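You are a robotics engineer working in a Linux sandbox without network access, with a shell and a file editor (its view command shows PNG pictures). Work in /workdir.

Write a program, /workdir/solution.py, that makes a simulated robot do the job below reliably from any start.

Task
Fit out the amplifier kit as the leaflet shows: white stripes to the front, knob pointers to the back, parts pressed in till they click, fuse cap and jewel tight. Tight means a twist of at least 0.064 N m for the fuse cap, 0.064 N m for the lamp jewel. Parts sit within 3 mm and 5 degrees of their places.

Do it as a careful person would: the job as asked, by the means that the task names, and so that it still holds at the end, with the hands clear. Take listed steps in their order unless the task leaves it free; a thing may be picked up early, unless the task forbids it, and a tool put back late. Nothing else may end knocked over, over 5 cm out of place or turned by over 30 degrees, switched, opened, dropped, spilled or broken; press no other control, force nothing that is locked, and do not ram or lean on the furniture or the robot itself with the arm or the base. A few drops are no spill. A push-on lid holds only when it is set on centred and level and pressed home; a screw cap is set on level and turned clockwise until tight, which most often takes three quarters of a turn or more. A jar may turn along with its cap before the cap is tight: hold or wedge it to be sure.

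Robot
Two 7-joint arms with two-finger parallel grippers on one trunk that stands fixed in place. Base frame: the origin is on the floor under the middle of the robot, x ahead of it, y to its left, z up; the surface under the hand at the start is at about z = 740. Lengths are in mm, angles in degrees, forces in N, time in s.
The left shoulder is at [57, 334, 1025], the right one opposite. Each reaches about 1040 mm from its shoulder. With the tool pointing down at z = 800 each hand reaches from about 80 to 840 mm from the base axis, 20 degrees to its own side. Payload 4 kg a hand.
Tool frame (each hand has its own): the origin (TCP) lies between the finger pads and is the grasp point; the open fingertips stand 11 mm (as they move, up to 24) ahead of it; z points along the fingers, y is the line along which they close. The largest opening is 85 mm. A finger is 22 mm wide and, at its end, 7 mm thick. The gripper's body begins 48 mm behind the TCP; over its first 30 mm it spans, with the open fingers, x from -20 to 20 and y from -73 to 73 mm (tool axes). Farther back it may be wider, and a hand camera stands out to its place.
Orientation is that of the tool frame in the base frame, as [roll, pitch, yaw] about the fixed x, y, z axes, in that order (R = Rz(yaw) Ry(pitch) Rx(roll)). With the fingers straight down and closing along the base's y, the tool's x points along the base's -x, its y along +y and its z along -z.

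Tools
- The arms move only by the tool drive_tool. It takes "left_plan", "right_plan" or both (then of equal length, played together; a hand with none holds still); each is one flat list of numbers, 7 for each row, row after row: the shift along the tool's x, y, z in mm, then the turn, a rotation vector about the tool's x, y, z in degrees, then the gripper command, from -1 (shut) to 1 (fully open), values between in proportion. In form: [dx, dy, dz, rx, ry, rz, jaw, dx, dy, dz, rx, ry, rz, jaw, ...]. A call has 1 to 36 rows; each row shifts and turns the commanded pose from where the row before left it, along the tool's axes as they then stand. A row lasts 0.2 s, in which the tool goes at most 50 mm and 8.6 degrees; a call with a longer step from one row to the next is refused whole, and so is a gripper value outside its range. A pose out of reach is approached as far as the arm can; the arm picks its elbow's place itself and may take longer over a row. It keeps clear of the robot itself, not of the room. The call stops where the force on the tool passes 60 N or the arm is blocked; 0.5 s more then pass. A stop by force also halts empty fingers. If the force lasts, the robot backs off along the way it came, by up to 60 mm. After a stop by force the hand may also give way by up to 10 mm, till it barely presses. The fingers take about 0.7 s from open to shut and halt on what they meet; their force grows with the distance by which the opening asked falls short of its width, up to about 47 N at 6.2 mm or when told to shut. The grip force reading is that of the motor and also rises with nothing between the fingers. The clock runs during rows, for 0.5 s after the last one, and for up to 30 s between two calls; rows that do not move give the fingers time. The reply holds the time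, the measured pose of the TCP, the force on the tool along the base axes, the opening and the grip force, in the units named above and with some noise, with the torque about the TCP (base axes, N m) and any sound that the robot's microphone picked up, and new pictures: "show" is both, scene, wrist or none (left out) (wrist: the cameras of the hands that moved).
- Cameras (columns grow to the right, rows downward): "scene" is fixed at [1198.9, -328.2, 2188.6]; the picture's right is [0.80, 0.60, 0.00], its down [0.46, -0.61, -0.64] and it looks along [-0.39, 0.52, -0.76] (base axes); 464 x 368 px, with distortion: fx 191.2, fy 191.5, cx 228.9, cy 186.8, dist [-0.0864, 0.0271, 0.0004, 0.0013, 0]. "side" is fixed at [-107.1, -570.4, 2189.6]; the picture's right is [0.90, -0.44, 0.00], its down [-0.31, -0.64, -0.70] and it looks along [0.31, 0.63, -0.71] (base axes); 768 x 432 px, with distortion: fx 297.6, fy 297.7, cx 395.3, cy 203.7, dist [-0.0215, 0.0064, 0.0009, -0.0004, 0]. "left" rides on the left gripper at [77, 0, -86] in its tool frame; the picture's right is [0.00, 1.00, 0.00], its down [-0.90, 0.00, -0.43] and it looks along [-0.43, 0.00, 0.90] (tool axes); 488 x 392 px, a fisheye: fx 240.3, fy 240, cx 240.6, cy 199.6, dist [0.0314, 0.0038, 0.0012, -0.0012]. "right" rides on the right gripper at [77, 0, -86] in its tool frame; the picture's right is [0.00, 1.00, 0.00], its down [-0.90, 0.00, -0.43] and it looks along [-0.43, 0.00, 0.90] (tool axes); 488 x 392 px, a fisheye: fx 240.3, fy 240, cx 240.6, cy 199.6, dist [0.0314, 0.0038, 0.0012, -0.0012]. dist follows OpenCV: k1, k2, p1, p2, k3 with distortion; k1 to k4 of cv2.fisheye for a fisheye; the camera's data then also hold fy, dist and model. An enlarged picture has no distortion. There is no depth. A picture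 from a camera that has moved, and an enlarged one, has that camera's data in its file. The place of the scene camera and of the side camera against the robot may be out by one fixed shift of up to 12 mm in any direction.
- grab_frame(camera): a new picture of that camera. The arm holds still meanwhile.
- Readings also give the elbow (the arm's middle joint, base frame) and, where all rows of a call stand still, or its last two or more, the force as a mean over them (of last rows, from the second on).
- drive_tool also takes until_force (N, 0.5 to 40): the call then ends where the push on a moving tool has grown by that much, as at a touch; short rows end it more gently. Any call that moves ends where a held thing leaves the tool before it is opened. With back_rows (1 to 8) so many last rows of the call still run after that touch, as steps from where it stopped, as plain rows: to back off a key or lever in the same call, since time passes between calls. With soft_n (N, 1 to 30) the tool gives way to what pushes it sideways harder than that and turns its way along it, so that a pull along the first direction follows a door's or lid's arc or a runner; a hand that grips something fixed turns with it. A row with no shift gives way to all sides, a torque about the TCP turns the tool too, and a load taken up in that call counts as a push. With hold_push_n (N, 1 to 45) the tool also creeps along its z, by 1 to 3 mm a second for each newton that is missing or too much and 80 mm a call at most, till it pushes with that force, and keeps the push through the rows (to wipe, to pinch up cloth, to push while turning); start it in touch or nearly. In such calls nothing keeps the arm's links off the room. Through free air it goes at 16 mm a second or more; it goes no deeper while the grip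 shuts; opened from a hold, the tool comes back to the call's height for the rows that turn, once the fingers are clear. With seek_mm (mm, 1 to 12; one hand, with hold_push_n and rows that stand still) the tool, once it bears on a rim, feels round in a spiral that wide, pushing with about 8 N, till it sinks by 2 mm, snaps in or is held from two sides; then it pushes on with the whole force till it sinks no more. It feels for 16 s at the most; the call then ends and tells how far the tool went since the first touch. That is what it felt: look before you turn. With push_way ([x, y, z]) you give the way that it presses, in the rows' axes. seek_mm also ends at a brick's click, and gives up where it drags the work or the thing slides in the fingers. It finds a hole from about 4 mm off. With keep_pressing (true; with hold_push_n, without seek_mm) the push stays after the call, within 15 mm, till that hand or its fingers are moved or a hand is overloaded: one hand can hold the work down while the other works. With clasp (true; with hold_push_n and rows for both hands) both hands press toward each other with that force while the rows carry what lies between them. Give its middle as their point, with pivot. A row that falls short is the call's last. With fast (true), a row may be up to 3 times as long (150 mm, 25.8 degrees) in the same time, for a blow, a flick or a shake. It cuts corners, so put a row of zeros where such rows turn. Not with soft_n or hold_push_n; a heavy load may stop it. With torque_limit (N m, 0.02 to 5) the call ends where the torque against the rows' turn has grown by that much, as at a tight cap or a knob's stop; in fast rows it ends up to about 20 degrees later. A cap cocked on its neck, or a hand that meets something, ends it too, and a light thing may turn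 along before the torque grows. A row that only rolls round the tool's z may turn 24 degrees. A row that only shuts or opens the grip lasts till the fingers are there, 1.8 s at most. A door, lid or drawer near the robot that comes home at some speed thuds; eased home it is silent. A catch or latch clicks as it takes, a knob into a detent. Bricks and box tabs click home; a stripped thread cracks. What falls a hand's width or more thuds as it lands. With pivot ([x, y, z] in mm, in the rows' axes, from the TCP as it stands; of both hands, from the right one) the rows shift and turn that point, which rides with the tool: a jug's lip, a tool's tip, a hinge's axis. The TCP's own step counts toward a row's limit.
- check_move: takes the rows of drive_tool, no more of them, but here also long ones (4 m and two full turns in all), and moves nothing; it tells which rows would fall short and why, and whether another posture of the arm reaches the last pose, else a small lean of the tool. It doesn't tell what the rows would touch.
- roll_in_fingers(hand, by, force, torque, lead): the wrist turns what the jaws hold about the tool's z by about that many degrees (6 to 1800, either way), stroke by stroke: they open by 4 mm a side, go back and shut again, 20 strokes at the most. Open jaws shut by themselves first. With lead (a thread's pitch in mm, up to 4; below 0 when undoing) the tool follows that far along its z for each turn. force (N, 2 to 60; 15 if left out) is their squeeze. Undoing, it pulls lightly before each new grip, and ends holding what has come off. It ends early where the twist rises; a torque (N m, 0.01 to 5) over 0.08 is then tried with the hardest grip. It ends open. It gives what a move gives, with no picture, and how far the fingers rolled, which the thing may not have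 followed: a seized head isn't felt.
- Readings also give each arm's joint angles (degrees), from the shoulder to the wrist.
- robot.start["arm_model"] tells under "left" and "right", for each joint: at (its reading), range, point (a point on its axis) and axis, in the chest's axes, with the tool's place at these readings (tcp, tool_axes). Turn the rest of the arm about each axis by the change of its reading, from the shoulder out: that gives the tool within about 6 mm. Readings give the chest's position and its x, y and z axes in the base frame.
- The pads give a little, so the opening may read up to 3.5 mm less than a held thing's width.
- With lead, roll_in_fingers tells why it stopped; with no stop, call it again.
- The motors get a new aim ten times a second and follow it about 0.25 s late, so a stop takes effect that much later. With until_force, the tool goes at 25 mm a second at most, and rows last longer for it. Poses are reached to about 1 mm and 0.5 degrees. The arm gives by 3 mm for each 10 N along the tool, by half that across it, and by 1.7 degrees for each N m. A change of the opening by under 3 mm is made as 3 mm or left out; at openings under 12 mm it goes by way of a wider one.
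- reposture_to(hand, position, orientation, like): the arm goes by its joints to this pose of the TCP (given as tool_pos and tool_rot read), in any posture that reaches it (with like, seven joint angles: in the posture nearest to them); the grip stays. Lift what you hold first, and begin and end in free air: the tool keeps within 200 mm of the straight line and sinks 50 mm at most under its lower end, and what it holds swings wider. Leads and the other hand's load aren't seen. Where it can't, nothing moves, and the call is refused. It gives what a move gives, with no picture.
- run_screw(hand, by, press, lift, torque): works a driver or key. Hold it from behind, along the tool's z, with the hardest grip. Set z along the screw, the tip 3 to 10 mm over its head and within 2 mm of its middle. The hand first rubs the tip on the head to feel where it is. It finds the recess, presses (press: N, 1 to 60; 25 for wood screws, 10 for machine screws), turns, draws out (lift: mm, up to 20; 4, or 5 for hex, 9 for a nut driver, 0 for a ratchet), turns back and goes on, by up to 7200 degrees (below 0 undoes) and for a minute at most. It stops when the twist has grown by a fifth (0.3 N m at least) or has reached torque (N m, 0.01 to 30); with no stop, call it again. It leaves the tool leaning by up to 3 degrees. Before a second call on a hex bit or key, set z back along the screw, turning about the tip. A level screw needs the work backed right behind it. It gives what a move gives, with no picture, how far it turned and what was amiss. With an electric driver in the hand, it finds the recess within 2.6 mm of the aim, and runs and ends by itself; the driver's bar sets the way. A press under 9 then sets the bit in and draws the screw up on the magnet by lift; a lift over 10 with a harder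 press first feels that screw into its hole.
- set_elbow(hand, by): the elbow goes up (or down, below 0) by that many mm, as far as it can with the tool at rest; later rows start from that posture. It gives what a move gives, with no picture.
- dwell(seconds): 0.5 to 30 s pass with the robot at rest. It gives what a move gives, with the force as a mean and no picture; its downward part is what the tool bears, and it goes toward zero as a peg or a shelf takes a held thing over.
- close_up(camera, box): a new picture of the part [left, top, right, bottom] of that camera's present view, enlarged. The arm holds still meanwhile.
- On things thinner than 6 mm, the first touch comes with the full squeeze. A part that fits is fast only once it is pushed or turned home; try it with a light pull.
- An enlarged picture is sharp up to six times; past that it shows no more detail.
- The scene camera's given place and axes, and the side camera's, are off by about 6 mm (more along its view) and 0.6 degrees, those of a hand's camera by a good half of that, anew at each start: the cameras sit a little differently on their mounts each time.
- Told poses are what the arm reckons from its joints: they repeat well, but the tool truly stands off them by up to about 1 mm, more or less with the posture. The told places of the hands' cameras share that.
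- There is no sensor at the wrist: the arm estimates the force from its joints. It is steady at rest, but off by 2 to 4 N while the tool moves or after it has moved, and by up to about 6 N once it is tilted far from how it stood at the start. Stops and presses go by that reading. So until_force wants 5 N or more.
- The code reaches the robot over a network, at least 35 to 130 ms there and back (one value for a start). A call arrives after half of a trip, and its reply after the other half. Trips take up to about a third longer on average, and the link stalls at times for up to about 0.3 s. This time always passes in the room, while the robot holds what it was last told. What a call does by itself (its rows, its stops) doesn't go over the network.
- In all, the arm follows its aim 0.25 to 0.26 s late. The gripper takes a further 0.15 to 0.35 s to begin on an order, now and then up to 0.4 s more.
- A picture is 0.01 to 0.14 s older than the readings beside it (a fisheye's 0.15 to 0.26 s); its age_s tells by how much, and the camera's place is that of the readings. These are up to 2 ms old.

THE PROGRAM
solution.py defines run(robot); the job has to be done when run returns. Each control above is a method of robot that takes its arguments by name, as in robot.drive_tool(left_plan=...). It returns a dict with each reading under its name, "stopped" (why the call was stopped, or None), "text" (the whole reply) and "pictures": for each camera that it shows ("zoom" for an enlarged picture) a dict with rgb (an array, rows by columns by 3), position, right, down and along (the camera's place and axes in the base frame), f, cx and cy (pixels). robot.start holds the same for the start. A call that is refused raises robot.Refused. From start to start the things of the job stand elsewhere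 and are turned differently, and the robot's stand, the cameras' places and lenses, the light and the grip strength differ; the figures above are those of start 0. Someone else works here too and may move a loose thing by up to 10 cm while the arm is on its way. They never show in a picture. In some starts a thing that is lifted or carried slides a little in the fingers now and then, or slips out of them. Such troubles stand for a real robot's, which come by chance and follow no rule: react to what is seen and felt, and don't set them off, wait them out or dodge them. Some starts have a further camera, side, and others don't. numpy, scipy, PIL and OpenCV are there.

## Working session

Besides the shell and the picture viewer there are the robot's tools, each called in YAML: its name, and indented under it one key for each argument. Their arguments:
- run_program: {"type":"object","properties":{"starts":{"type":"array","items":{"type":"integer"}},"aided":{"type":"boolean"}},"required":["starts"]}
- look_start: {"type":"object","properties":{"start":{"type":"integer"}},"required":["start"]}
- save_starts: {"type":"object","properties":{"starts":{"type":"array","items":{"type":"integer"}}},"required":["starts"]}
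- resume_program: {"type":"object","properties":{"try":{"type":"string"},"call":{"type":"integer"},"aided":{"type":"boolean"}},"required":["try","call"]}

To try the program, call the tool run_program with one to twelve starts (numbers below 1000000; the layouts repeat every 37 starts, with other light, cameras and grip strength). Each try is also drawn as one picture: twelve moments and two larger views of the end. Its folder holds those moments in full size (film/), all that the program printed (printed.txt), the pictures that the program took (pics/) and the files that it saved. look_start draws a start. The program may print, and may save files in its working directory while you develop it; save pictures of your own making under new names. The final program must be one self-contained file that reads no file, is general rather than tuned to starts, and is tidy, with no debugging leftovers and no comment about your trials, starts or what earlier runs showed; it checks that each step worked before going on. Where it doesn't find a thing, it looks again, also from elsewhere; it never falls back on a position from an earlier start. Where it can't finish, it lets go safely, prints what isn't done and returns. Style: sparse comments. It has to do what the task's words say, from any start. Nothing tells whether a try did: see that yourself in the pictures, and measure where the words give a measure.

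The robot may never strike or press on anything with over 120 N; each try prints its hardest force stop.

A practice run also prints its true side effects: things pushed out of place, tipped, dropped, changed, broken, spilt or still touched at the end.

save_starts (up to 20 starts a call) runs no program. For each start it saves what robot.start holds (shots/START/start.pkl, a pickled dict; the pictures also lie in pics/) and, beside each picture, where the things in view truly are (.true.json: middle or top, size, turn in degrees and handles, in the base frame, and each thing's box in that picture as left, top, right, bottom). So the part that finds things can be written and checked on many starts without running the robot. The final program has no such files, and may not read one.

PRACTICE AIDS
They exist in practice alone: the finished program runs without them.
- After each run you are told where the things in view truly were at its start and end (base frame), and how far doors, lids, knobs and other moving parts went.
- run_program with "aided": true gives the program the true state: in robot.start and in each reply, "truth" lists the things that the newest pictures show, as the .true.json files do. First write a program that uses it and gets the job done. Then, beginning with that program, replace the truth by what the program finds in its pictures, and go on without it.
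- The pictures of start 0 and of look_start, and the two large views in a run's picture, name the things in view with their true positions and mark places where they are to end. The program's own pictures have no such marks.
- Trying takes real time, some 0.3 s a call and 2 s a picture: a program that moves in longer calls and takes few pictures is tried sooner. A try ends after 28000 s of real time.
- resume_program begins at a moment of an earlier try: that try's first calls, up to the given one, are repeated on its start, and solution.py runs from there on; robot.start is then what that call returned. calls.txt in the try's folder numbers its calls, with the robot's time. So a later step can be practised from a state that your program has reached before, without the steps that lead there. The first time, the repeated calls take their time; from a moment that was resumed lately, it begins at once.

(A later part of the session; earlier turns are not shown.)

run_program:
  starts: [14836,249917,295247,571058,216113,202651,271716,378405,675433,200182,537438,257550]
  aided: false

```text
start 14836: the program ran to its end; ended at 1436 s after 815 calls; force stops 0; side effects: none; picture: runs/055_start14836/film.png
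truly, at the start (base frame, mm): amplifier chassis middle [533.0, -3.0, 799.0], turned -90.0 degrees; mains fuse middle [537.0, -260.0, 762.0], turned -91.0 degrees; output valve middle [694.0, 435.0, 758.0], turned -97.0 degrees; output valve middle [676.0, 249.0, 795.0], turned -125.0 degrees; rectifier valve middle [676.0, 315.0, 797.0], turned -40.0 degrees; plug-in capacitor middle [610.0, 381.0, 782.0], turned -105.0 degrees; plug-in capacitor middle [610.0, 249.0, 782.0], turned -60.0 degrees; preamp valve middle [610.0, 315.0, 781.0], turned -140.0 degrees; preamp valve middle [544.0, 381.0, 781.0], turned -80.0 degrees; preamp valve middle [544.0, 315.0, 781.0], turned -50.0 degrees; preamp valve middle [544.0, 249.0, 781.0], turned -115.0 degrees; valve shield middle [669.0, -264.0, 786.0], turned -91.0 degrees; valve shield middle [667.0, -330.0, 786.0], turned -91.0 degrees; valve shield middle [665.0, -396.0, 786.0], turned -91.0 degrees; valve shield middle [599.0, -394.0, 786.0], turned -91.0 degrees; control knob middle [605.0, -258.0, 755.0], turned -66.0 degrees
truly, at the end (base frame, mm): amplifier chassis middle [533.0, -3.0, 799.0], turned -90.0 degrees; mains fuse middle [464.0, 159.0, 812.0], turned 125.0 degrees; output valve middle [596.0, -75.0, 847.0], turned -91.0 degrees; output valve middle [597.0, -3.0, 847.0], turned -89.0 degrees; rectifier valve middle [597.0, 69.0, 850.0], turned -91.0 degrees; plug-in capacitor middle [523.0, -163.0, 835.0], turned -90.0 degrees; plug-in capacitor middle [526.0, 157.0, 835.0], turned -91.0 degrees; preamp valve middle [529.0, 87.0, 834.0], turned -90.0 degrees; preamp valve middle [529.0, 27.0, 834.0], turned -91.0 degrees; preamp valve middle [528.0, -33.0, 834.0], turned -91.0 degrees; preamp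 valve middle [528.0, -93.0, 834.0], turned -91.0 degrees; valve shield middle [529.0, 87.0, 836.0], turned 131.0 degrees; valve shield middle [529.0, 27.0, 836.0], turned 92.0 degrees; valve shield middle [528.0, -93.0, 836.0], turned 89.0 degrees; valve shield middle [528.0, -33.0, 836.0], turned 93.0 degrees; control knob middle [466.0, -93.0, 807.0], turned -92.0 degrees

start 249917: the program ran to its end; ended at 1713 s after 911 calls; force stops 0; side effects: none; picture: runs/055_start249917/film.png
truly, at the start (base frame, mm): amplifier chassis middle [617.0, -47.0, 799.0], turned -24.0 degrees; output valve middle [777.0, 318.0, 795.0], turned -70.0 degrees; output valve middle [777.0, 186.0, 795.0], turned -125.0 degrees; rectifier valve middle [777.0, 252.0, 797.0], turned -40.0 degrees; plug-in capacitor middle [711.0, 319.0, 782.0], turned -105.0 degrees; plug-in capacitor middle [711.0, 187.0, 782.0], turned -60.0 degrees; preamp valve middle [711.0, 253.0, 781.0], turned -140.0 degrees; preamp valve middle [645.0, 319.0, 781.0], turned -80.0 degrees; preamp valve middle [589.0, 232.0, 754.0], turned 0.0 degrees; preamp valve middle [645.0, 187.0, 781.0], turned -115.0 degrees; valve shield middle [795.0, -337.0, 786.0], turned -97.0 degrees; valve shield middle [787.0, -402.0, 786.0], turned -97.0 degrees; valve shield middle [779.0, -468.0, 786.0], turned -97.0 degrees; valve shield middle [713.0, -459.0, 786.0], turned -97.0 degrees; control knob middle [732.0, -325.0, 755.0], turned -72.0 degrees; control knob middle [737.0, -368.0, 755.0], turned -137.0 degrees
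truly, at the end (base frame, mm): amplifier chassis middle [617.0, -47.0, 799.0], turned -24.0 degrees; output valve middle [643.0, 12.0, 847.0], turned -24.0 degrees; output valve middle [709.0, -17.0, 847.0], turned -25.0 degrees; rectifier valve middle [577.0, 41.0, 850.0], turned -23.0 degrees; plug-in capacitor middle [760.0, -119.0, 835.0], turned -25.0 degrees; plug-in capacitor middle [468.0, 11.0, 835.0], turned -24.0 degrees; preamp valve middle [588.0, -38.0, 834.0], turned -24.0 degrees; preamp valve middle [698.0, -87.0, 834.0], turned -24.0 degrees; preamp valve middle [643.0, -62.0, 834.0], turned -25.0 degrees; valve shield middle [588.0, -38.0, 836.0], turned 25.0 degrees; valve shield middle [643.0, -62.0, 836.0], turned 38.0 degrees; valve shield middle [698.0, -87.0, 836.0], turned -66.0 degrees; valve shield middle [533.0, -14.0, 836.0], turned 149.0 degrees; control knob middle [672.0, -143.0, 807.0], turned -24.0 degrees; control knob middle [563.0, -95.0, 807.0], turned -25.0 degrees; control knob middle [508.0, -70.0, 807.0], turned -23.0 degrees

start 295247: the program ran to its end; ended at 1521 s after 836 calls; force stops 0; side effects: none; picture: runs/055_start295247/film.png
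truly, at the start (base frame, mm): amplifier chassis middle [547.0, 82.0, 799.0], turned -102.0 degrees; mains fuse middle [556.0, -199.0, 762.0], turned -86.0 degrees; output valve middle [676.0, 481.0, 795.0], turned -70.0 degrees; output valve middle [676.0, 349.0, 795.0], turned -125.0 degrees; rectifier valve middle [676.0, 415.0, 797.0], turned -40.0 degrees; plug-in capacitor middle [610.0, 481.0, 782.0], turned -105.0 degrees; plug-in capacitor middle [610.0, 349.0, 782.0], turned -60.0 degrees; preamp valve middle [610.0, 415.0, 781.0], turned -140.0 degrees; preamp valve middle [501.0, 529.0, 754.0], turned 100.0 degrees; preamp valve middle [544.0, 415.0, 781.0], turned -50.0 degrees; preamp valve middle [544.0, 349.0, 781.0], turned -115.0 degrees; valve shield middle [687.0, -189.0, 786.0], turned -86.0 degrees; valve shield middle [692.0, -255.0, 786.0], turned -86.0 degrees; valve shield middle [697.0, -321.0, 786.0], turned -86.0 degrees; valve shield middle [631.0, -326.0, 786.0], turned -86.0 degrees; control knob middle [623.0, -190.0, 755.0], turned -61.0 degrees
truly, at the end (base frame, mm): amplifier chassis middle [547.0, 82.0, 799.0], turned -102.0 degrees; mains fuse middle [514.0, 255.0, 812.0], turned 122.0 degrees; output valve middle [609.0, 68.0, 847.0], turned -103.0 degrees; output valve middle [594.0, -2.0, 847.0], turned -101.0 degrees; rectifier valve middle [625.0, 139.0, 850.0], turned -103.0 degrees; plug-in capacitor middle [505.0, -73.0, 835.0], turned -102.0 degrees; plug-in capacitor middle [573.0, 240.0, 835.0], turned -103.0 degrees; preamp valve middle [549.0, 112.0, 834.0], turned -103.0 degrees; preamp valve middle [524.0, -5.0, 834.0], turned -103.0 degrees; preamp valve middle [562.0, 171.0, 834.0], turned -103.0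 degrees; preamp valve middle [537.0, 53.0, 834.0], turned -104.0 degrees; valve shield middle [549.0, 112.0, 836.0], turned 83.0 degrees; valve shield middle [562.0, 171.0, 836.0], turned 137.0 degrees; valve shield middle [524.0, -5.0, 836.0], turned 82.0 degrees; valve shield middle [537.0, 53.0, 836.0], turned 83.0 degrees; control knob middle [463.0, 8.0, 807.0], turned -102.0 degrees

start 571058: the program ran to its end; ended at 1564 s after 877 calls; force stops 0; side effects: none; picture: runs/055_start571058/film.png
truly, at the start (base frame, mm): amplifier chassis middle [559.0, 22.0, 799.0], turned -90.0 degrees; output valve middle [708.0, 417.0, 795.0], turned -66.0 degrees; output valve middle [717.0, 286.0, 795.0], turned -121.0 degrees; rectifier valve middle [713.0, 352.0, 797.0], turned -36.0 degrees; plug-in capacitor middle [660.0, 479.0, 777.0], turned 90.0 degrees; plug-in capacitor middle [652.0, 281.0, 782.0], turned -56.0 degrees; preamp valve middle [647.0, 347.0, 781.0], turned -136.0 degrees; preamp valve middle [568.0, 530.0, 754.0], turned -110.0 degrees; preamp valve middle [581.0, 342.0, 781.0], turned -46.0 degrees; preamp valve middle [586.0, 276.0, 781.0], turned -111.0 degrees; valve shield middle [714.0, -234.0, 786.0], turned -89.0 degrees; valve shield middle [715.0, -300.0, 786.0], turned -89.0 degrees; valve shield middle [716.0, -366.0, 786.0], turned -89.0 degrees; valve shield middle [650.0, -366.0, 786.0], turned -89.0 degrees; control knob middle [650.0, -230.0, 755.0], turned -64.0 degrees; control knob middle [660.0, -272.0, 755.0], turned -129.0 degrees
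truly, at the end (base frame, mm): amplifier chassis middle [559.0, 22.0, 799.0], turned -90.0 degrees; output valve middle [623.0, 22.0, 847.0], turned -91.0 degrees; output valve middle [623.0, -50.0, 847.0], turned -91.0 degrees; rectifier valve middle [623.0, 94.0, 850.0], turned -91.0 degrees; plug-in capacitor middle [550.0, -138.0, 835.0], turned -90.0 degrees; plug-in capacitor middle [552.0, 182.0, 835.0], turned -91.0 degrees; preamp valve middle [555.0, 52.0, 834.0], turned -91.0 degrees; preamp valve middle [554.0, -68.0, 834.0], turned -91.0 degrees; preamp valve middle [556.0, 112.0, 834.0], turned -91.0 degrees; preamp valve middle [555.0, -8.0, 834.0], turned -91.0 degrees; valve shield middle [555.0, -8.0, 836.0], turned 92.0 degrees; valve shield middle [556.0, 112.0, 836.0], turned 135.0 degrees; valve shield middle [554.0, -68.0, 836.0], turned 91.0 degrees; valve shield middle [555.0, 52.0, 836.0], turned 91.0 degrees; control knob middle [492.0, -67.0, 807.0], turned -91.0 degrees; control knob middle [493.0, 53.0, 807.0], turned -91.0 degrees

start 216113: the program ran to its end; ended at 1542 s after 875 calls; force stops 0; side effects: none; picture: runs/055_start216113/film.png
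truly, at the start (base frame, mm): amplifier chassis middle [571.0, -79.0, 799.0], turned -94.0 degrees; mains fuse middle [544.0, -339.0, 762.0], turned -90.0 degrees; output valve middle [665.0, 332.0, 795.0], turned -75.0 degrees; output valve middle [654.0, 201.0, 795.0], turned -130.0 degrees; rectifier valve middle [659.0, 266.0, 797.0], turned -45.0 degrees; plug-in capacitor middle [599.0, 338.0, 782.0], turned -110.0 degrees; plug-in capacitor middle [588.0, 206.0, 782.0], turned -65.0 degrees; preamp valve middle [594.0, 272.0, 781.0], turned -145.0 degrees; preamp valve middle [534.0, 344.0, 781.0], turned -85.0 degrees; preamp valve middle [528.0, 278.0, 781.0], turned -55.0 degrees; preamp valve middle [522.0, 212.0, 781.0], turned -120.0 degrees; valve shield middle [676.0, -339.0, 786.0], turned -90.0 degrees; valve shield middle [676.0, -405.0, 786.0], turned -90.0 degrees; valve shield middle [679.0, -479.0, 786.0], turned 70.0 degrees; valve shield middle [610.0, -471.0, 786.0], turned -90.0 degrees; control knob middle [612.0, -335.0, 755.0], turned -65.0 degrees
truly, at the end (base frame, mm): amplifier chassis middle [571.0, -79.0, 799.0], turned -94.0 degrees; mains fuse middle [512.0, 88.0, 812.0], turned -153.0 degrees; output valve middle [635.0, -83.0, 847.0], turned -94.0 degrees; output valve middle [630.0, -155.0, 847.0], turned -94.0 degrees; rectifier valve middle [640.0, -11.0, 850.0], turned -94.0 degrees; plug-in capacitor middle [553.0, -238.0, 835.0], turned -96.0 degrees; plug-in capacitor middle [574.0, 81.0, 835.0], turned -94.0 degrees; preamp valve middle [565.0, -109.0, 834.0], turned -92.0 degrees; preamp valve middle [569.0, -49.0, 834.0], turned -94.0 degrees; preamp valve middle [573.0, 11.0, 834.0], turned -94.0 degrees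; preamp valve middle [561.0, -168.0, 834.0], turned -95.0 degrees; valve shield middle [565.0, -109.0, 836.0], turned 88.0 degrees; valve shield middle [569.0, -49.0, 836.0], turned 88.0 degrees; valve shield middle [561.0, -168.0, 836.0], turned -114.0 degrees; valve shield middle [573.0, 11.0, 836.0], turned 86.0 degrees; control knob middle [500.0, -164.0, 807.0], turned -94.0 degrees
cap: it does not go in

start 202651: the program ran to its end; ended at 1622 s after 921 calls; force stops 0; side effects: none; picture: runs/055_start202651/film.png
truly, at the start (base frame, mm): amplifier chassis middle [589.0, 28.0, 799.0], turned -89.0 degrees; output valve middle [710.0, 426.0, 795.0], turned -68.0 degrees; output valve middle [716.0, 294.0, 795.0], turned -123.0 degrees; rectifier valve middle [713.0, 360.0, 797.0], turned -38.0 degrees; plug-in capacitor middle [726.0, 516.0, 757.0], turned -90.0 degrees; plug-in capacitor middle [650.0, 291.0, 782.0], turned -58.0 degrees; preamp valve middle [647.0, 357.0, 781.0], turned -138.0 degrees; preamp valve middle [578.0, 420.0, 781.0], turned -78.0 degrees; preamp valve middle [581.0, 354.0, 781.0], turned -48.0 degrees; preamp valve middle [584.0, 288.0, 781.0], turned -113.0 degrees; valve shield middle [750.0, -247.0, 786.0], turned -89.0 degrees; valve shield middle [751.0, -313.0, 786.0], turned -89.0 degrees; valve shield middle [752.0, -379.0, 786.0], turned -89.0 degrees; valve shield middle [686.0, -380.0, 786.0], turned -89.0 degrees; control knob middle [686.0, -244.0, 755.0], turned -64.0 degrees; control knob middle [697.0, -286.0, 755.0], turned -129.0 degrees
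truly, at the end (base frame, mm): amplifier chassis middle [589.0, 28.0, 799.0], turned -89.0 degrees; output valve middle [653.0, 29.0, 847.0], turned -89.0 degrees; output valve middle [655.0, -43.0, 847.0], turned -91.0 degrees; rectifier valve middle [652.0, 101.0, 850.0], turned -89.0 degrees; plug-in capacitor middle [585.0, -132.0, 835.0], turned -89.0 degrees; plug-in capacitor middle [578.0, 188.0, 835.0], turned -89.0 degrees; preamp valve middle [586.0, -2.0, 834.0], turned -89.0 degrees; preamp valve middle [585.0, 58.0, 834.0], turned -89.0 degrees; preamp valve middle [583.0, 118.0, 835.0], turned -85.0 degrees; preamp valve middle [587.0, -62.0, 834.0], turned -89.0 degrees; valve shield middle [587.0, -62.0, 836.0], turned 41.0 degrees; valve shield middle [585.0, 58.0, 836.0], turned 95.0 degrees; valve shield middle [586.0, -2.0, 836.0], turned 45.0 degrees; valve shield middle [584.0, 118.0, 836.0], turned 91.0 degrees; control knob middle [525.0, -63.0, 807.0], turned -90.0 degrees; control knob middle [524.0, -3.0, 807.0], turned -88.0 degrees
shield: it does not come off

start 271716: the program ran to its end; ended at 1636 s after 900 calls; force stops 0; side effects: none; picture: runs/055_start271716/film.png
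truly, at the start (base frame, mm): amplifier chassis middle [560.0, -78.0, 799.0], turned -96.0 degrees; mains fuse middle [607.0, -347.0, 762.0], turned -92.0 degrees; output valve middle [726.0, 331.0, 795.0], turned -70.0 degrees; output valve middle [742.0, 146.0, 758.0], turned 85.0 degrees; rectifier valve middle [726.0, 265.0, 797.0], turned -40.0 degrees; plug-in capacitor middle [660.0, 331.0, 782.0], turned -105.0 degrees; plug-in capacitor middle [660.0, 199.0, 782.0], turned -60.0 degrees; preamp valve middle [660.0, 265.0, 781.0], turned -140.0 degrees; preamp valve middle [594.0, 331.0, 781.0], turned -80.0 degrees; preamp valve middle [658.0, 419.0, 754.0], turned 65.0 degrees; preamp valve middle [594.0, 199.0, 781.0], turned -115.0 degrees; valve shield middle [739.0, -352.0, 786.0], turned -92.0 degrees; valve shield middle [736.0, -418.0, 786.0], turned -92.0 degrees; valve shield middle [733.0, -484.0, 786.0], turned -92.0 degrees; valve shield middle [667.0, -482.0, 786.0], turned -92.0 degrees; control knob middle [675.0, -346.0, 755.0], turned -67.0 degrees
truly, at the end (base frame, mm): amplifier chassis middle [560.0, -78.0, 799.0], turned -96.0 degrees; mains fuse middle [507.0, 91.0, 812.0], turned 161.0 degrees; output valve middle [624.0, -85.0, 847.0], turned -96.0 degrees; output valve middle [616.0, -157.0, 847.0], turned -96.0 degrees; rectifier valve middle [631.0, -13.0, 850.0], turned -96.0 degrees; plug-in capacitor middle [536.0, -237.0, 835.0], turned -96.0 degrees; plug-in capacitor middle [569.0, 82.0, 835.0], turned -97.0 degrees; preamp valve middle [559.0, -48.0, 834.0], turned -96.0 degrees; preamp valve middle [565.0, 12.0, 834.0], turned -96.0 degrees; preamp valve middle [547.0, -167.0, 834.0], turned -96.0 degrees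; preamp valve middle [553.0, -108.0, 834.0], turned -97.0 degrees; valve shield middle [559.0, -48.0, 836.0], turned 83.0 degrees; valve shield middle [553.0, -108.0, 836.0], turned 83.0 degrees; valve shield middle [547.0, -167.0, 836.0], turned 86.0 degrees; valve shield middle [565.0, 12.0, 836.0], turned 69.0 degrees; control knob middle [485.0, -161.0, 807.0], turned -97.0 degrees

start 378405: the program ran to its end; ended at 1883 s after 1010 calls; force stops 0; side effects: none; picture: runs/055_start378405/film.png
truly, at the start (base frame, mm): amplifier chassis middle [551.0, -118.0, 799.0], turned 79.0 degrees; mains fuse middle [542.0, -386.0, 762.0], turned -93.0 degrees; output valve middle [730.0, 321.0, 758.0], turned 5.0 degrees; output valve middle [676.0, 149.0, 795.0], turned -125.0 degrees; rectifier valve middle [676.0, 215.0, 797.0], turned -40.0 degrees; plug-in capacitor middle [610.0, 281.0, 782.0], turned -105.0 degrees; plug-in capacitor middle [610.0, 149.0, 782.0], turned -60.0 degrees; preamp valve middle [610.0, 215.0, 781.0], turned -140.0 degrees; preamp valve middle [544.0, 281.0, 781.0], turned -80.0 degrees; preamp valve middle [493.0, 253.0, 754.0], turned -4.0 degrees; preamp valve middle [544.0, 149.0, 781.0], turned -115.0 degrees; valve shield middle [674.0, -392.0, 786.0], turned -93.0 degrees; valve shield middle [670.0, -458.0, 786.0], turned -93.0 degrees; valve shield middle [667.0, -524.0, 786.0], turned -93.0 degrees; valve shield middle [601.0, -521.0, 786.0], turned -93.0 degrees; control knob middle [610.0, -385.0, 755.0], turned -68.0 degrees
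truly, at the end (base frame, mm): amplifier chassis middle [551.0, -118.0, 799.0], turned 79.0 degrees; mains fuse middle [590.0, -290.0, 812.0], turned -98.0 degrees; output valve middle [501.0, -35.0, 847.0], turned 79.0 degrees; output valve middle [488.0, -106.0, 847.0], turned 79.0 degrees; rectifier valve middle [475.0, -176.0, 850.0], turned 79.0 degrees; plug-in capacitor middle [588.0, 38.0, 835.0], turned 78.0 degrees; plug-in capacitor middle [529.0, -276.0, 835.0], turned 79.0 degrees; preamp valve middle [560.0, -89.0, 834.0], turned 79.0 degrees; preamp valve middle [549.0, -148.0, 834.0], turned 81.0 degrees; preamp valve middle [572.0, -30.0, 834.0], turned 79.0 degrees; preamp valve middle [538.0, -207.0, 834.0], turned 80.0 degrees; valve shield middle [560.0, -89.0, 836.0], turned -104.0 degrees; valve shield middle [549.0, -148.0, 836.0], turned -103.0 degrees; valve shield middle [572.0, -30.0, 836.0], turned -105.0 degrees; valve shield middle [538.0, -207.0, 836.0], turned -104.0 degrees; control knob middle [633.0, -41.0, 807.0], turned 79.0 degrees
knob: it is not where it was

start 675433: the program ran to its end; ended at 1579 s after 887 calls; force stops 0; side effects: none; picture: runs/055_start675433/film.png
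truly, at the start (base frame, mm): amplifier chassis middle [631.0, -77.0, 799.0], turned -90.0 degrees; output valve middle [776.0, 331.0, 795.0], turned -70.0 degrees; output valve middle [776.0, 199.0, 795.0], turned -125.0 degrees; rectifier valve middle [776.0, 265.0, 797.0], turned -40.0 degrees; plug-in capacitor middle [667.0, 426.0, 757.0], turned -90.0 degrees; plug-in capacitor middle [710.0, 199.0, 782.0], turned -60.0 degrees; preamp valve middle [710.0, 265.0, 781.0], turned -140.0 degrees; preamp valve middle [596.0, 377.0, 754.0], turned 152.0 degrees; preamp valve middle [644.0, 265.0, 781.0], turned -50.0 degrees; preamp valve middle [644.0, 199.0, 781.0], turned -115.0 degrees; valve shield middle [783.0, -346.0, 786.0], turned -95.0 degrees; valve shield middle [778.0, -412.0, 786.0], turned -95.0 degrees; valve shield middle [772.0, -478.0, 786.0], turned -95.0 degrees; valve shield middle [706.0, -472.0, 786.0], turned -95.0 degrees; control knob middle [720.0, -337.0, 755.0], turned -70.0 degrees; control knob middle [726.0, -379.0, 755.0], turned -135.0 degrees
truly, at the end (base frame, mm): amplifier chassis middle [631.0, -77.0, 799.0], turned -90.0 degrees; output valve middle [695.0, -77.0, 847.0], turned -90.0 degrees; output valve middle [695.0, -149.0, 847.0], turned -90.0 degrees; rectifier valve middle [694.0, -5.0, 850.0], turned -91.0 degrees; plug-in capacitor middle [623.0, -237.0, 835.0], turned -88.0 degrees; plug-in capacitor middle [622.0, 83.0, 835.0], turned -90.0 degrees; preamp valve middle [626.0, -47.0, 834.0], turned -90.0 degrees; preamp valve middle [627.0, -167.0, 834.0], turned -91.0 degrees; preamp valve middle [626.0, 13.0, 834.0], turned -91.0 degrees; preamp valve middle [627.0, -107.0, 834.0], turned -91.0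 degrees; valve shield middle [626.0, -47.0, 836.0], turned 84.0 degrees; valve shield middle [627.0, -107.0, 836.0], turned 92.0 degrees; valve shield middle [627.0, -167.0, 836.0], turned 61.0 degrees; valve shield middle [626.0, 13.0, 836.0], turned 75.0 degrees; control knob middle [565.0, -167.0, 807.0], turned -90.0 degrees; control knob middle [564.0, -47.0, 807.0], turned -89.0 degrees

start 200182: the program ran to its end; ended at 1713 s after 990 calls; force stops 0; side effects: none; picture: runs/055_start200182/film.png
truly, at the start (base frame, mm): amplifier chassis middle [617.0, 35.0, 799.0], turned 94.0 degrees; mains fuse middle [569.0, -248.0, 762.0], turned -89.0 degrees; output valve middle [631.0, 533.0, 758.0], turned 112.0 degrees; output valve middle [676.0, 299.0, 795.0], turned -125.0 degrees; rectifier valve middle [676.0, 365.0, 797.0], turned -40.0 degrees; plug-in capacitor middle [610.0, 431.0, 782.0], turned -105.0 degrees; plug-in capacitor middle [610.0, 299.0, 782.0], turned -60.0 degrees; preamp valve middle [610.0, 365.0, 781.0], turned -140.0 degrees; preamp valve middle [544.0, 431.0, 781.0], turned -80.0 degrees; preamp valve middle [544.0, 365.0, 781.0], turned -50.0 degrees; preamp valve middle [544.0, 299.0, 781.0], turned -115.0 degrees; valve shield middle [701.0, -245.0, 786.0], turned -89.0 degrees; valve shield middle [702.0, -311.0, 786.0], turned -89.0 degrees; valve shield middle [704.0, -377.0, 786.0], turned -89.0 degrees; valve shield middle [638.0, -378.0, 786.0], turned -89.0 degrees; control knob middle [637.0, -242.0, 755.0], turned -64.0 degrees
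truly, at the end (base frame, mm): amplifier chassis middle [616.0, 36.0, 799.0], turned 95.0 degrees; mains fuse middle [698.0, -121.0, 812.0], turned -84.0 degrees; output valve middle [546.0, 103.0, 847.0], turned 92.0 degrees; output valve middle [552.0, 31.0, 847.0], turned 95.0 degrees; rectifier valve middle [558.0, -41.0, 850.0], turned 94.0 degrees; plug-in capacitor middle [611.0, 196.0, 835.0], turned 96.0 degrees; plug-in capacitor middle [636.0, -123.0, 835.0], turned 94.0 degrees; preamp valve middle [627.0, -53.0, 834.0], turned 96.0 degrees; preamp valve middle [617.0, 66.0, 834.0], turned 94.0 degrees; preamp valve middle [622.0, 6.0, 834.0], turned 95.0 degrees; preamp valve middle [613.0, 126.0, 834.0], turned 95.0 degrees; valve shield middle [613.0, 126.0, 836.0], turned -91.0 degrees; valve shield middle [627.0, -53.0, 836.0], turned -49.0 degrees; valve shield middle [617.0, 66.0, 836.0], turned -85.0 degrees; valve shield middle [622.0, 6.0, 836.0], turned -82.0 degrees; control knob middle [674.0, 131.0, 807.0], turned 92.0 degrees
capacitor: the left hand was stopped: stopped in row 6 (left hand): the held thing left the tool; the commanded pose is now the measured one
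shield: the right hand was stopped: stopped in row 7 (right hand): the held thing left the tool; the commanded pose is now the measured one

start 537438: the program ran to its end; ended at 1951 s after 1054 calls; force stops 0; side effects: none; picture: runs/055_start537438/film.png
truly, at the start (base frame, mm): amplifier chassis middle [532.0, -55.0, 799.0], turned -7.0 degrees; mains fuse middle [530.0, -394.0, 762.0], turned -80.0 degrees; output valve middle [709.0, 337.0, 759.0], turned 157.0 degrees; output valve middle [676.0, 149.0, 795.0], turned -125.0 degrees; rectifier valve middle [676.0, 215.0, 797.0], turned -40.0 degrees; plug-in capacitor middle [610.0, 281.0, 782.0], turned -105.0 degrees; plug-in capacitor middle [610.0, 149.0, 782.0], turned -60.0 degrees; preamp valve middle [610.0, 215.0, 781.0], turned -140.0 degrees; preamp valve middle [593.0, 379.0, 754.0], turned 57.0 degrees; preamp valve middle [544.0, 215.0, 781.0], turned -50.0 degrees; preamp valve middle [488.0, 137.0, 754.0], turned 178.0 degrees; valve shield middle [660.0, -372.0, 786.0], turned -80.0 degrees; valve shield middle [671.0, -437.0, 786.0], turned -80.0 degrees; valve shield middle [682.0, -502.0, 786.0], turned -80.0 degrees; valve shield middle [617.0, -513.0, 786.0], turned -80.0 degrees; control knob middle [597.0, -379.0, 755.0], turned -55.0 degrees
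truly, at the end (base frame, mm): amplifier chassis middle [532.0, -55.0, 799.0], turned -7.0 degrees; mains fuse middle [362.0, -106.0, 812.0], turned -97.0 degrees; output valve middle [611.0, 0.0, 847.0], turned -9.0 degrees; output valve middle [540.0, 8.0, 847.0], turned -6.0 degrees; rectifier valve middle [468.0, 17.0, 850.0], turned -7.0 degrees; plug-in capacitor middle [690.0, -82.0, 835.0], turned -8.0 degrees; plug-in capacitor middle [372.0, -44.0, 835.0], turned -6.0 degrees; preamp valve middle [502.0, -56.0, 834.0], turned -6.0 degrees; preamp valve middle [561.0, -63.0, 834.0], turned -6.0 degrees; preamp valve middle [442.0, -49.0, 834.0], turned -5.0 degrees; preamp valve middle [621.0, -70.0, 834.0], turned -6.0 degrees; valve shield middle [621.0, -70.0, 836.0], turned -101.0 degrees; valve shield middle [502.0, -56.0, 836.0], turned -107.0 degrees; valve shield middle [561.0, -63.0, 836.0], turned -178.0 degrees; valve shield middle [442.0, -49.0, 836.0], turned 175.0 degrees; control knob middle [614.0, -131.0, 807.0], turned -6.0 degrees
shield: the right hand was stopped: stopped in row 10 (right hand): the held thing left the tool; the commanded pose is now the measured one
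knob: it is not where it was

start 257550: the program ran to its end; ended at 1471 s after 858 calls; force stops 0; side effects: none; picture: runs/055_start257550/film.png
truly, at the start (base frame, mm): amplifier chassis middle [514.0, -9.0, 799.0], turned -93.0 degrees; output valve middle [662.0, 389.0, 795.0], turned -68.0 degrees; output valve middle [666.0, 257.0, 795.0], turned -123.0 degrees; rectifier valve middle [664.0, 323.0, 797.0], turned -38.0 degrees; plug-in capacitor middle [596.0, 386.0, 782.0], turned -103.0 degrees; plug-in capacitor middle [600.0, 255.0, 782.0], turned -58.0 degrees; preamp valve middle [598.0, 320.0, 781.0], turned -138.0 degrees; preamp valve middle [530.0, 384.0, 781.0], turned -78.0 degrees; preamp valve middle [532.0, 318.0, 781.0], turned -48.0 degrees; preamp valve middle [534.0, 252.0, 781.0], turned -113.0 degrees; valve shield middle [704.0, -279.0, 786.0], turned -94.0 degrees; valve shield middle [698.0, -345.0, 786.0], turned -94.0 degrees; valve shield middle [693.0, -411.0, 786.0], turned -94.0 degrees; valve shield middle [627.0, -406.0, 786.0], turned -94.0 degrees; control knob middle [640.0, -270.0, 755.0], turned -69.0 degrees; control knob middle [647.0, -313.0, 755.0], turned -134.0 degrees
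truly, at the end (base frame, mm): amplifier chassis middle [514.0, -9.0, 799.0], turned -93.0 degrees; output valve middle [578.0, -12.0, 847.0], turned -94.0 degrees; output valve middle [574.0, -84.0, 847.0], turned -93.0 degrees; rectifier valve middle [581.0, 60.0, 850.0], turned -93.0 degrees; plug-in capacitor middle [499.0, -168.0, 835.0], turned -93.0 degrees; plug-in capacitor middle [513.0, 151.0, 835.0], turned -93.0 degrees; preamp valve middle [514.0, 81.0, 834.0], turned -92.0 degrees; preamp valve middle [511.0, 21.0, 834.0], turned -93.0 degrees; preamp valve middle [508.0, -39.0, 834.0], turned -93.0 degrees; preamp valve middle [506.0, -99.0, 834.0], turned -93.0 degrees; valve shield middle [511.0, 21.0, 836.0], turned 83.0 degrees; valve shield middle [514.0, 81.0, 836.0], turned 133.0 degrees; valve shield middle [506.0, -99.0, 836.0], turned 84.0 degrees; valve shield middle [508.0, -39.0, 836.0], turned 85.0 degrees; control knob middle [444.0, -96.0, 807.0], turned -93.0 degrees; control knob middle [449.0, 24.0, 807.0], turned -92.0 degrees
knob: it is not where it was
```

```bash
cd /workdir; md5sum solution.py dev/final_v3.py; sort -k2 -n /tmp/memlog.txt | tail -2; tail -1 /tmp/memlog.txt; ls runs/055_start202651 runs/055_start202651/film
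```

```text
11e257c697697885fdf170fe8e14bb50  solution.py
11e257c697697885fdf170fe8e14bb50  dev/final_v3.py
bash: line 286: setsid: command not found
bash: line 286: setsid: command not found
runs/055_start202651:
calls.txt
film
film.png
pics
printed.txt
solution.py

runs/055_start202651/film:
00_0s.png
01_42s.png
02_112s.png
03_172s.png
04_272s.png
05_377s.png
06_581s.png
07_799s.png
08_985s.png
09_1151s.png
10_1416s.png
11_1622s.png
## Final unaided tries (build.sh final); planned starts in order: 73324 27262 12515 14738 35523 44162 24399 32431 49208 22446 71378 15795 69237 64775 70824 59063 39328 45065 15578 25752 34467 70107 58885 41864 44200 32240 31230 66652 680 23888 30422 51647 30701 23465 6131 19641 8144
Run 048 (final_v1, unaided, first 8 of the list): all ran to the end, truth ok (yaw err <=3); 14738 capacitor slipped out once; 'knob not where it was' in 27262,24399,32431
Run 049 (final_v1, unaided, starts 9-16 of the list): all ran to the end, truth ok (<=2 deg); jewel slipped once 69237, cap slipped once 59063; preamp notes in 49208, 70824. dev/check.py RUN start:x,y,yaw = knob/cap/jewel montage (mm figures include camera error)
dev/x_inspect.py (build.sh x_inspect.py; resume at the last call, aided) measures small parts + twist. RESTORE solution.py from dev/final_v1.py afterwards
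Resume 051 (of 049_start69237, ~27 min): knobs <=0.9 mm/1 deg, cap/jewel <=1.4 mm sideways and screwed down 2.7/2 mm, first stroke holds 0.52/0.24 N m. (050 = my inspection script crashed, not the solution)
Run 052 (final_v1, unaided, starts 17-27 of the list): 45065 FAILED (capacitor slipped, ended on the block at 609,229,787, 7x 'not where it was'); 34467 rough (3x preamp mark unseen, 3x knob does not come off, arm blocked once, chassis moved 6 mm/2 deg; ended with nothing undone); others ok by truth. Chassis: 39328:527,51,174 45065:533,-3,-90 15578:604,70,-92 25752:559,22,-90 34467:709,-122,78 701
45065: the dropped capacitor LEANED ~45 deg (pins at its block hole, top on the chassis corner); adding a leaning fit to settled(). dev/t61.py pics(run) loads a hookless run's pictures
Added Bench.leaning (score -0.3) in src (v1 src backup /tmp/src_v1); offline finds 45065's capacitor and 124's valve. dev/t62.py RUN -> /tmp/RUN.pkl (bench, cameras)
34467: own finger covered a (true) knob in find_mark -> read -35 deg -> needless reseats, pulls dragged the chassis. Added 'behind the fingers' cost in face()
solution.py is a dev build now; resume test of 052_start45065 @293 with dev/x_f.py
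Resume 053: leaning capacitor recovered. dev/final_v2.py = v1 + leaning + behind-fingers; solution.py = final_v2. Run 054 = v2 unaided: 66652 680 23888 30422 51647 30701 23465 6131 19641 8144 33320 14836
2b70ff90f92dd1021bda3a9588fe260f  solution.py
v3 = dev/final_v3.py (v2 with less memory); /tmp/memlog.txt monitor
```

```bash
cd /workdir/dev; python check.py 055 14836:533,-3,-90 249917:617,-47,-24 295247:547,82,-102 571058:559,22,-90 216113:571,-79,-94 202651:589,28,-89 271716:560,-78,-96 378405:551,-118,79 675433:631,-77,-90 200182:616,36,95 537438:532,-55,-7 257550:514,-9,-93 | sed -E 's/[0-9.]+raw\///g' | cut -c1-200; cp a.png b.png
```

```text
14836 c 1.8 | k +0.0d | k +0.2d | k -0.0d | k -1.2d | j 2.6
249917 c 1.9 | k +1.5d | k -0.4d | k -1.5d | k -0.3d | j 2.4raw
295247 c 2.0 | k +0.1d | k -0.2d | k -0.5d | k -0.2d | j 0.9raw
571058 c 4.1raw | k -0.3d | k -1.1d | k +0.0d | k -0.9d | j 1.9raw
216113 c 6.2raw | k +1.0d | k +0.3d | k +1.4d | k +0.1d | j 5.1raw
202651 c 3.3 | k -0.0d | k -0.4d | k +0.6d | k -1.0d | j 2.9
271716 c 2.4 | k +0.9d | k +2.0d | k +0.5d | k -1.0d | j 8.1raw
378405 c 3.9 | k +0.6d | k +0.2d | k +0.6d | k -0.1d | j 2.3
675433 c 4.1 | k +0.0d | k +0.9d | k +0.2d | k -0.5d | j 0.5raw
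200182 c 0.4 | k -0.8d | k -1.3d | k -3.3d | k -2.9d | j 5.3
537438 c 3.9 | k +0.2d | k -0.8d | k +0.3d | k +0.5d | j 4.9raw
257550 c 3.5 | k +0.4d | k +0.6d | k +1.4d | k -0.5d | j 2.4raw
```

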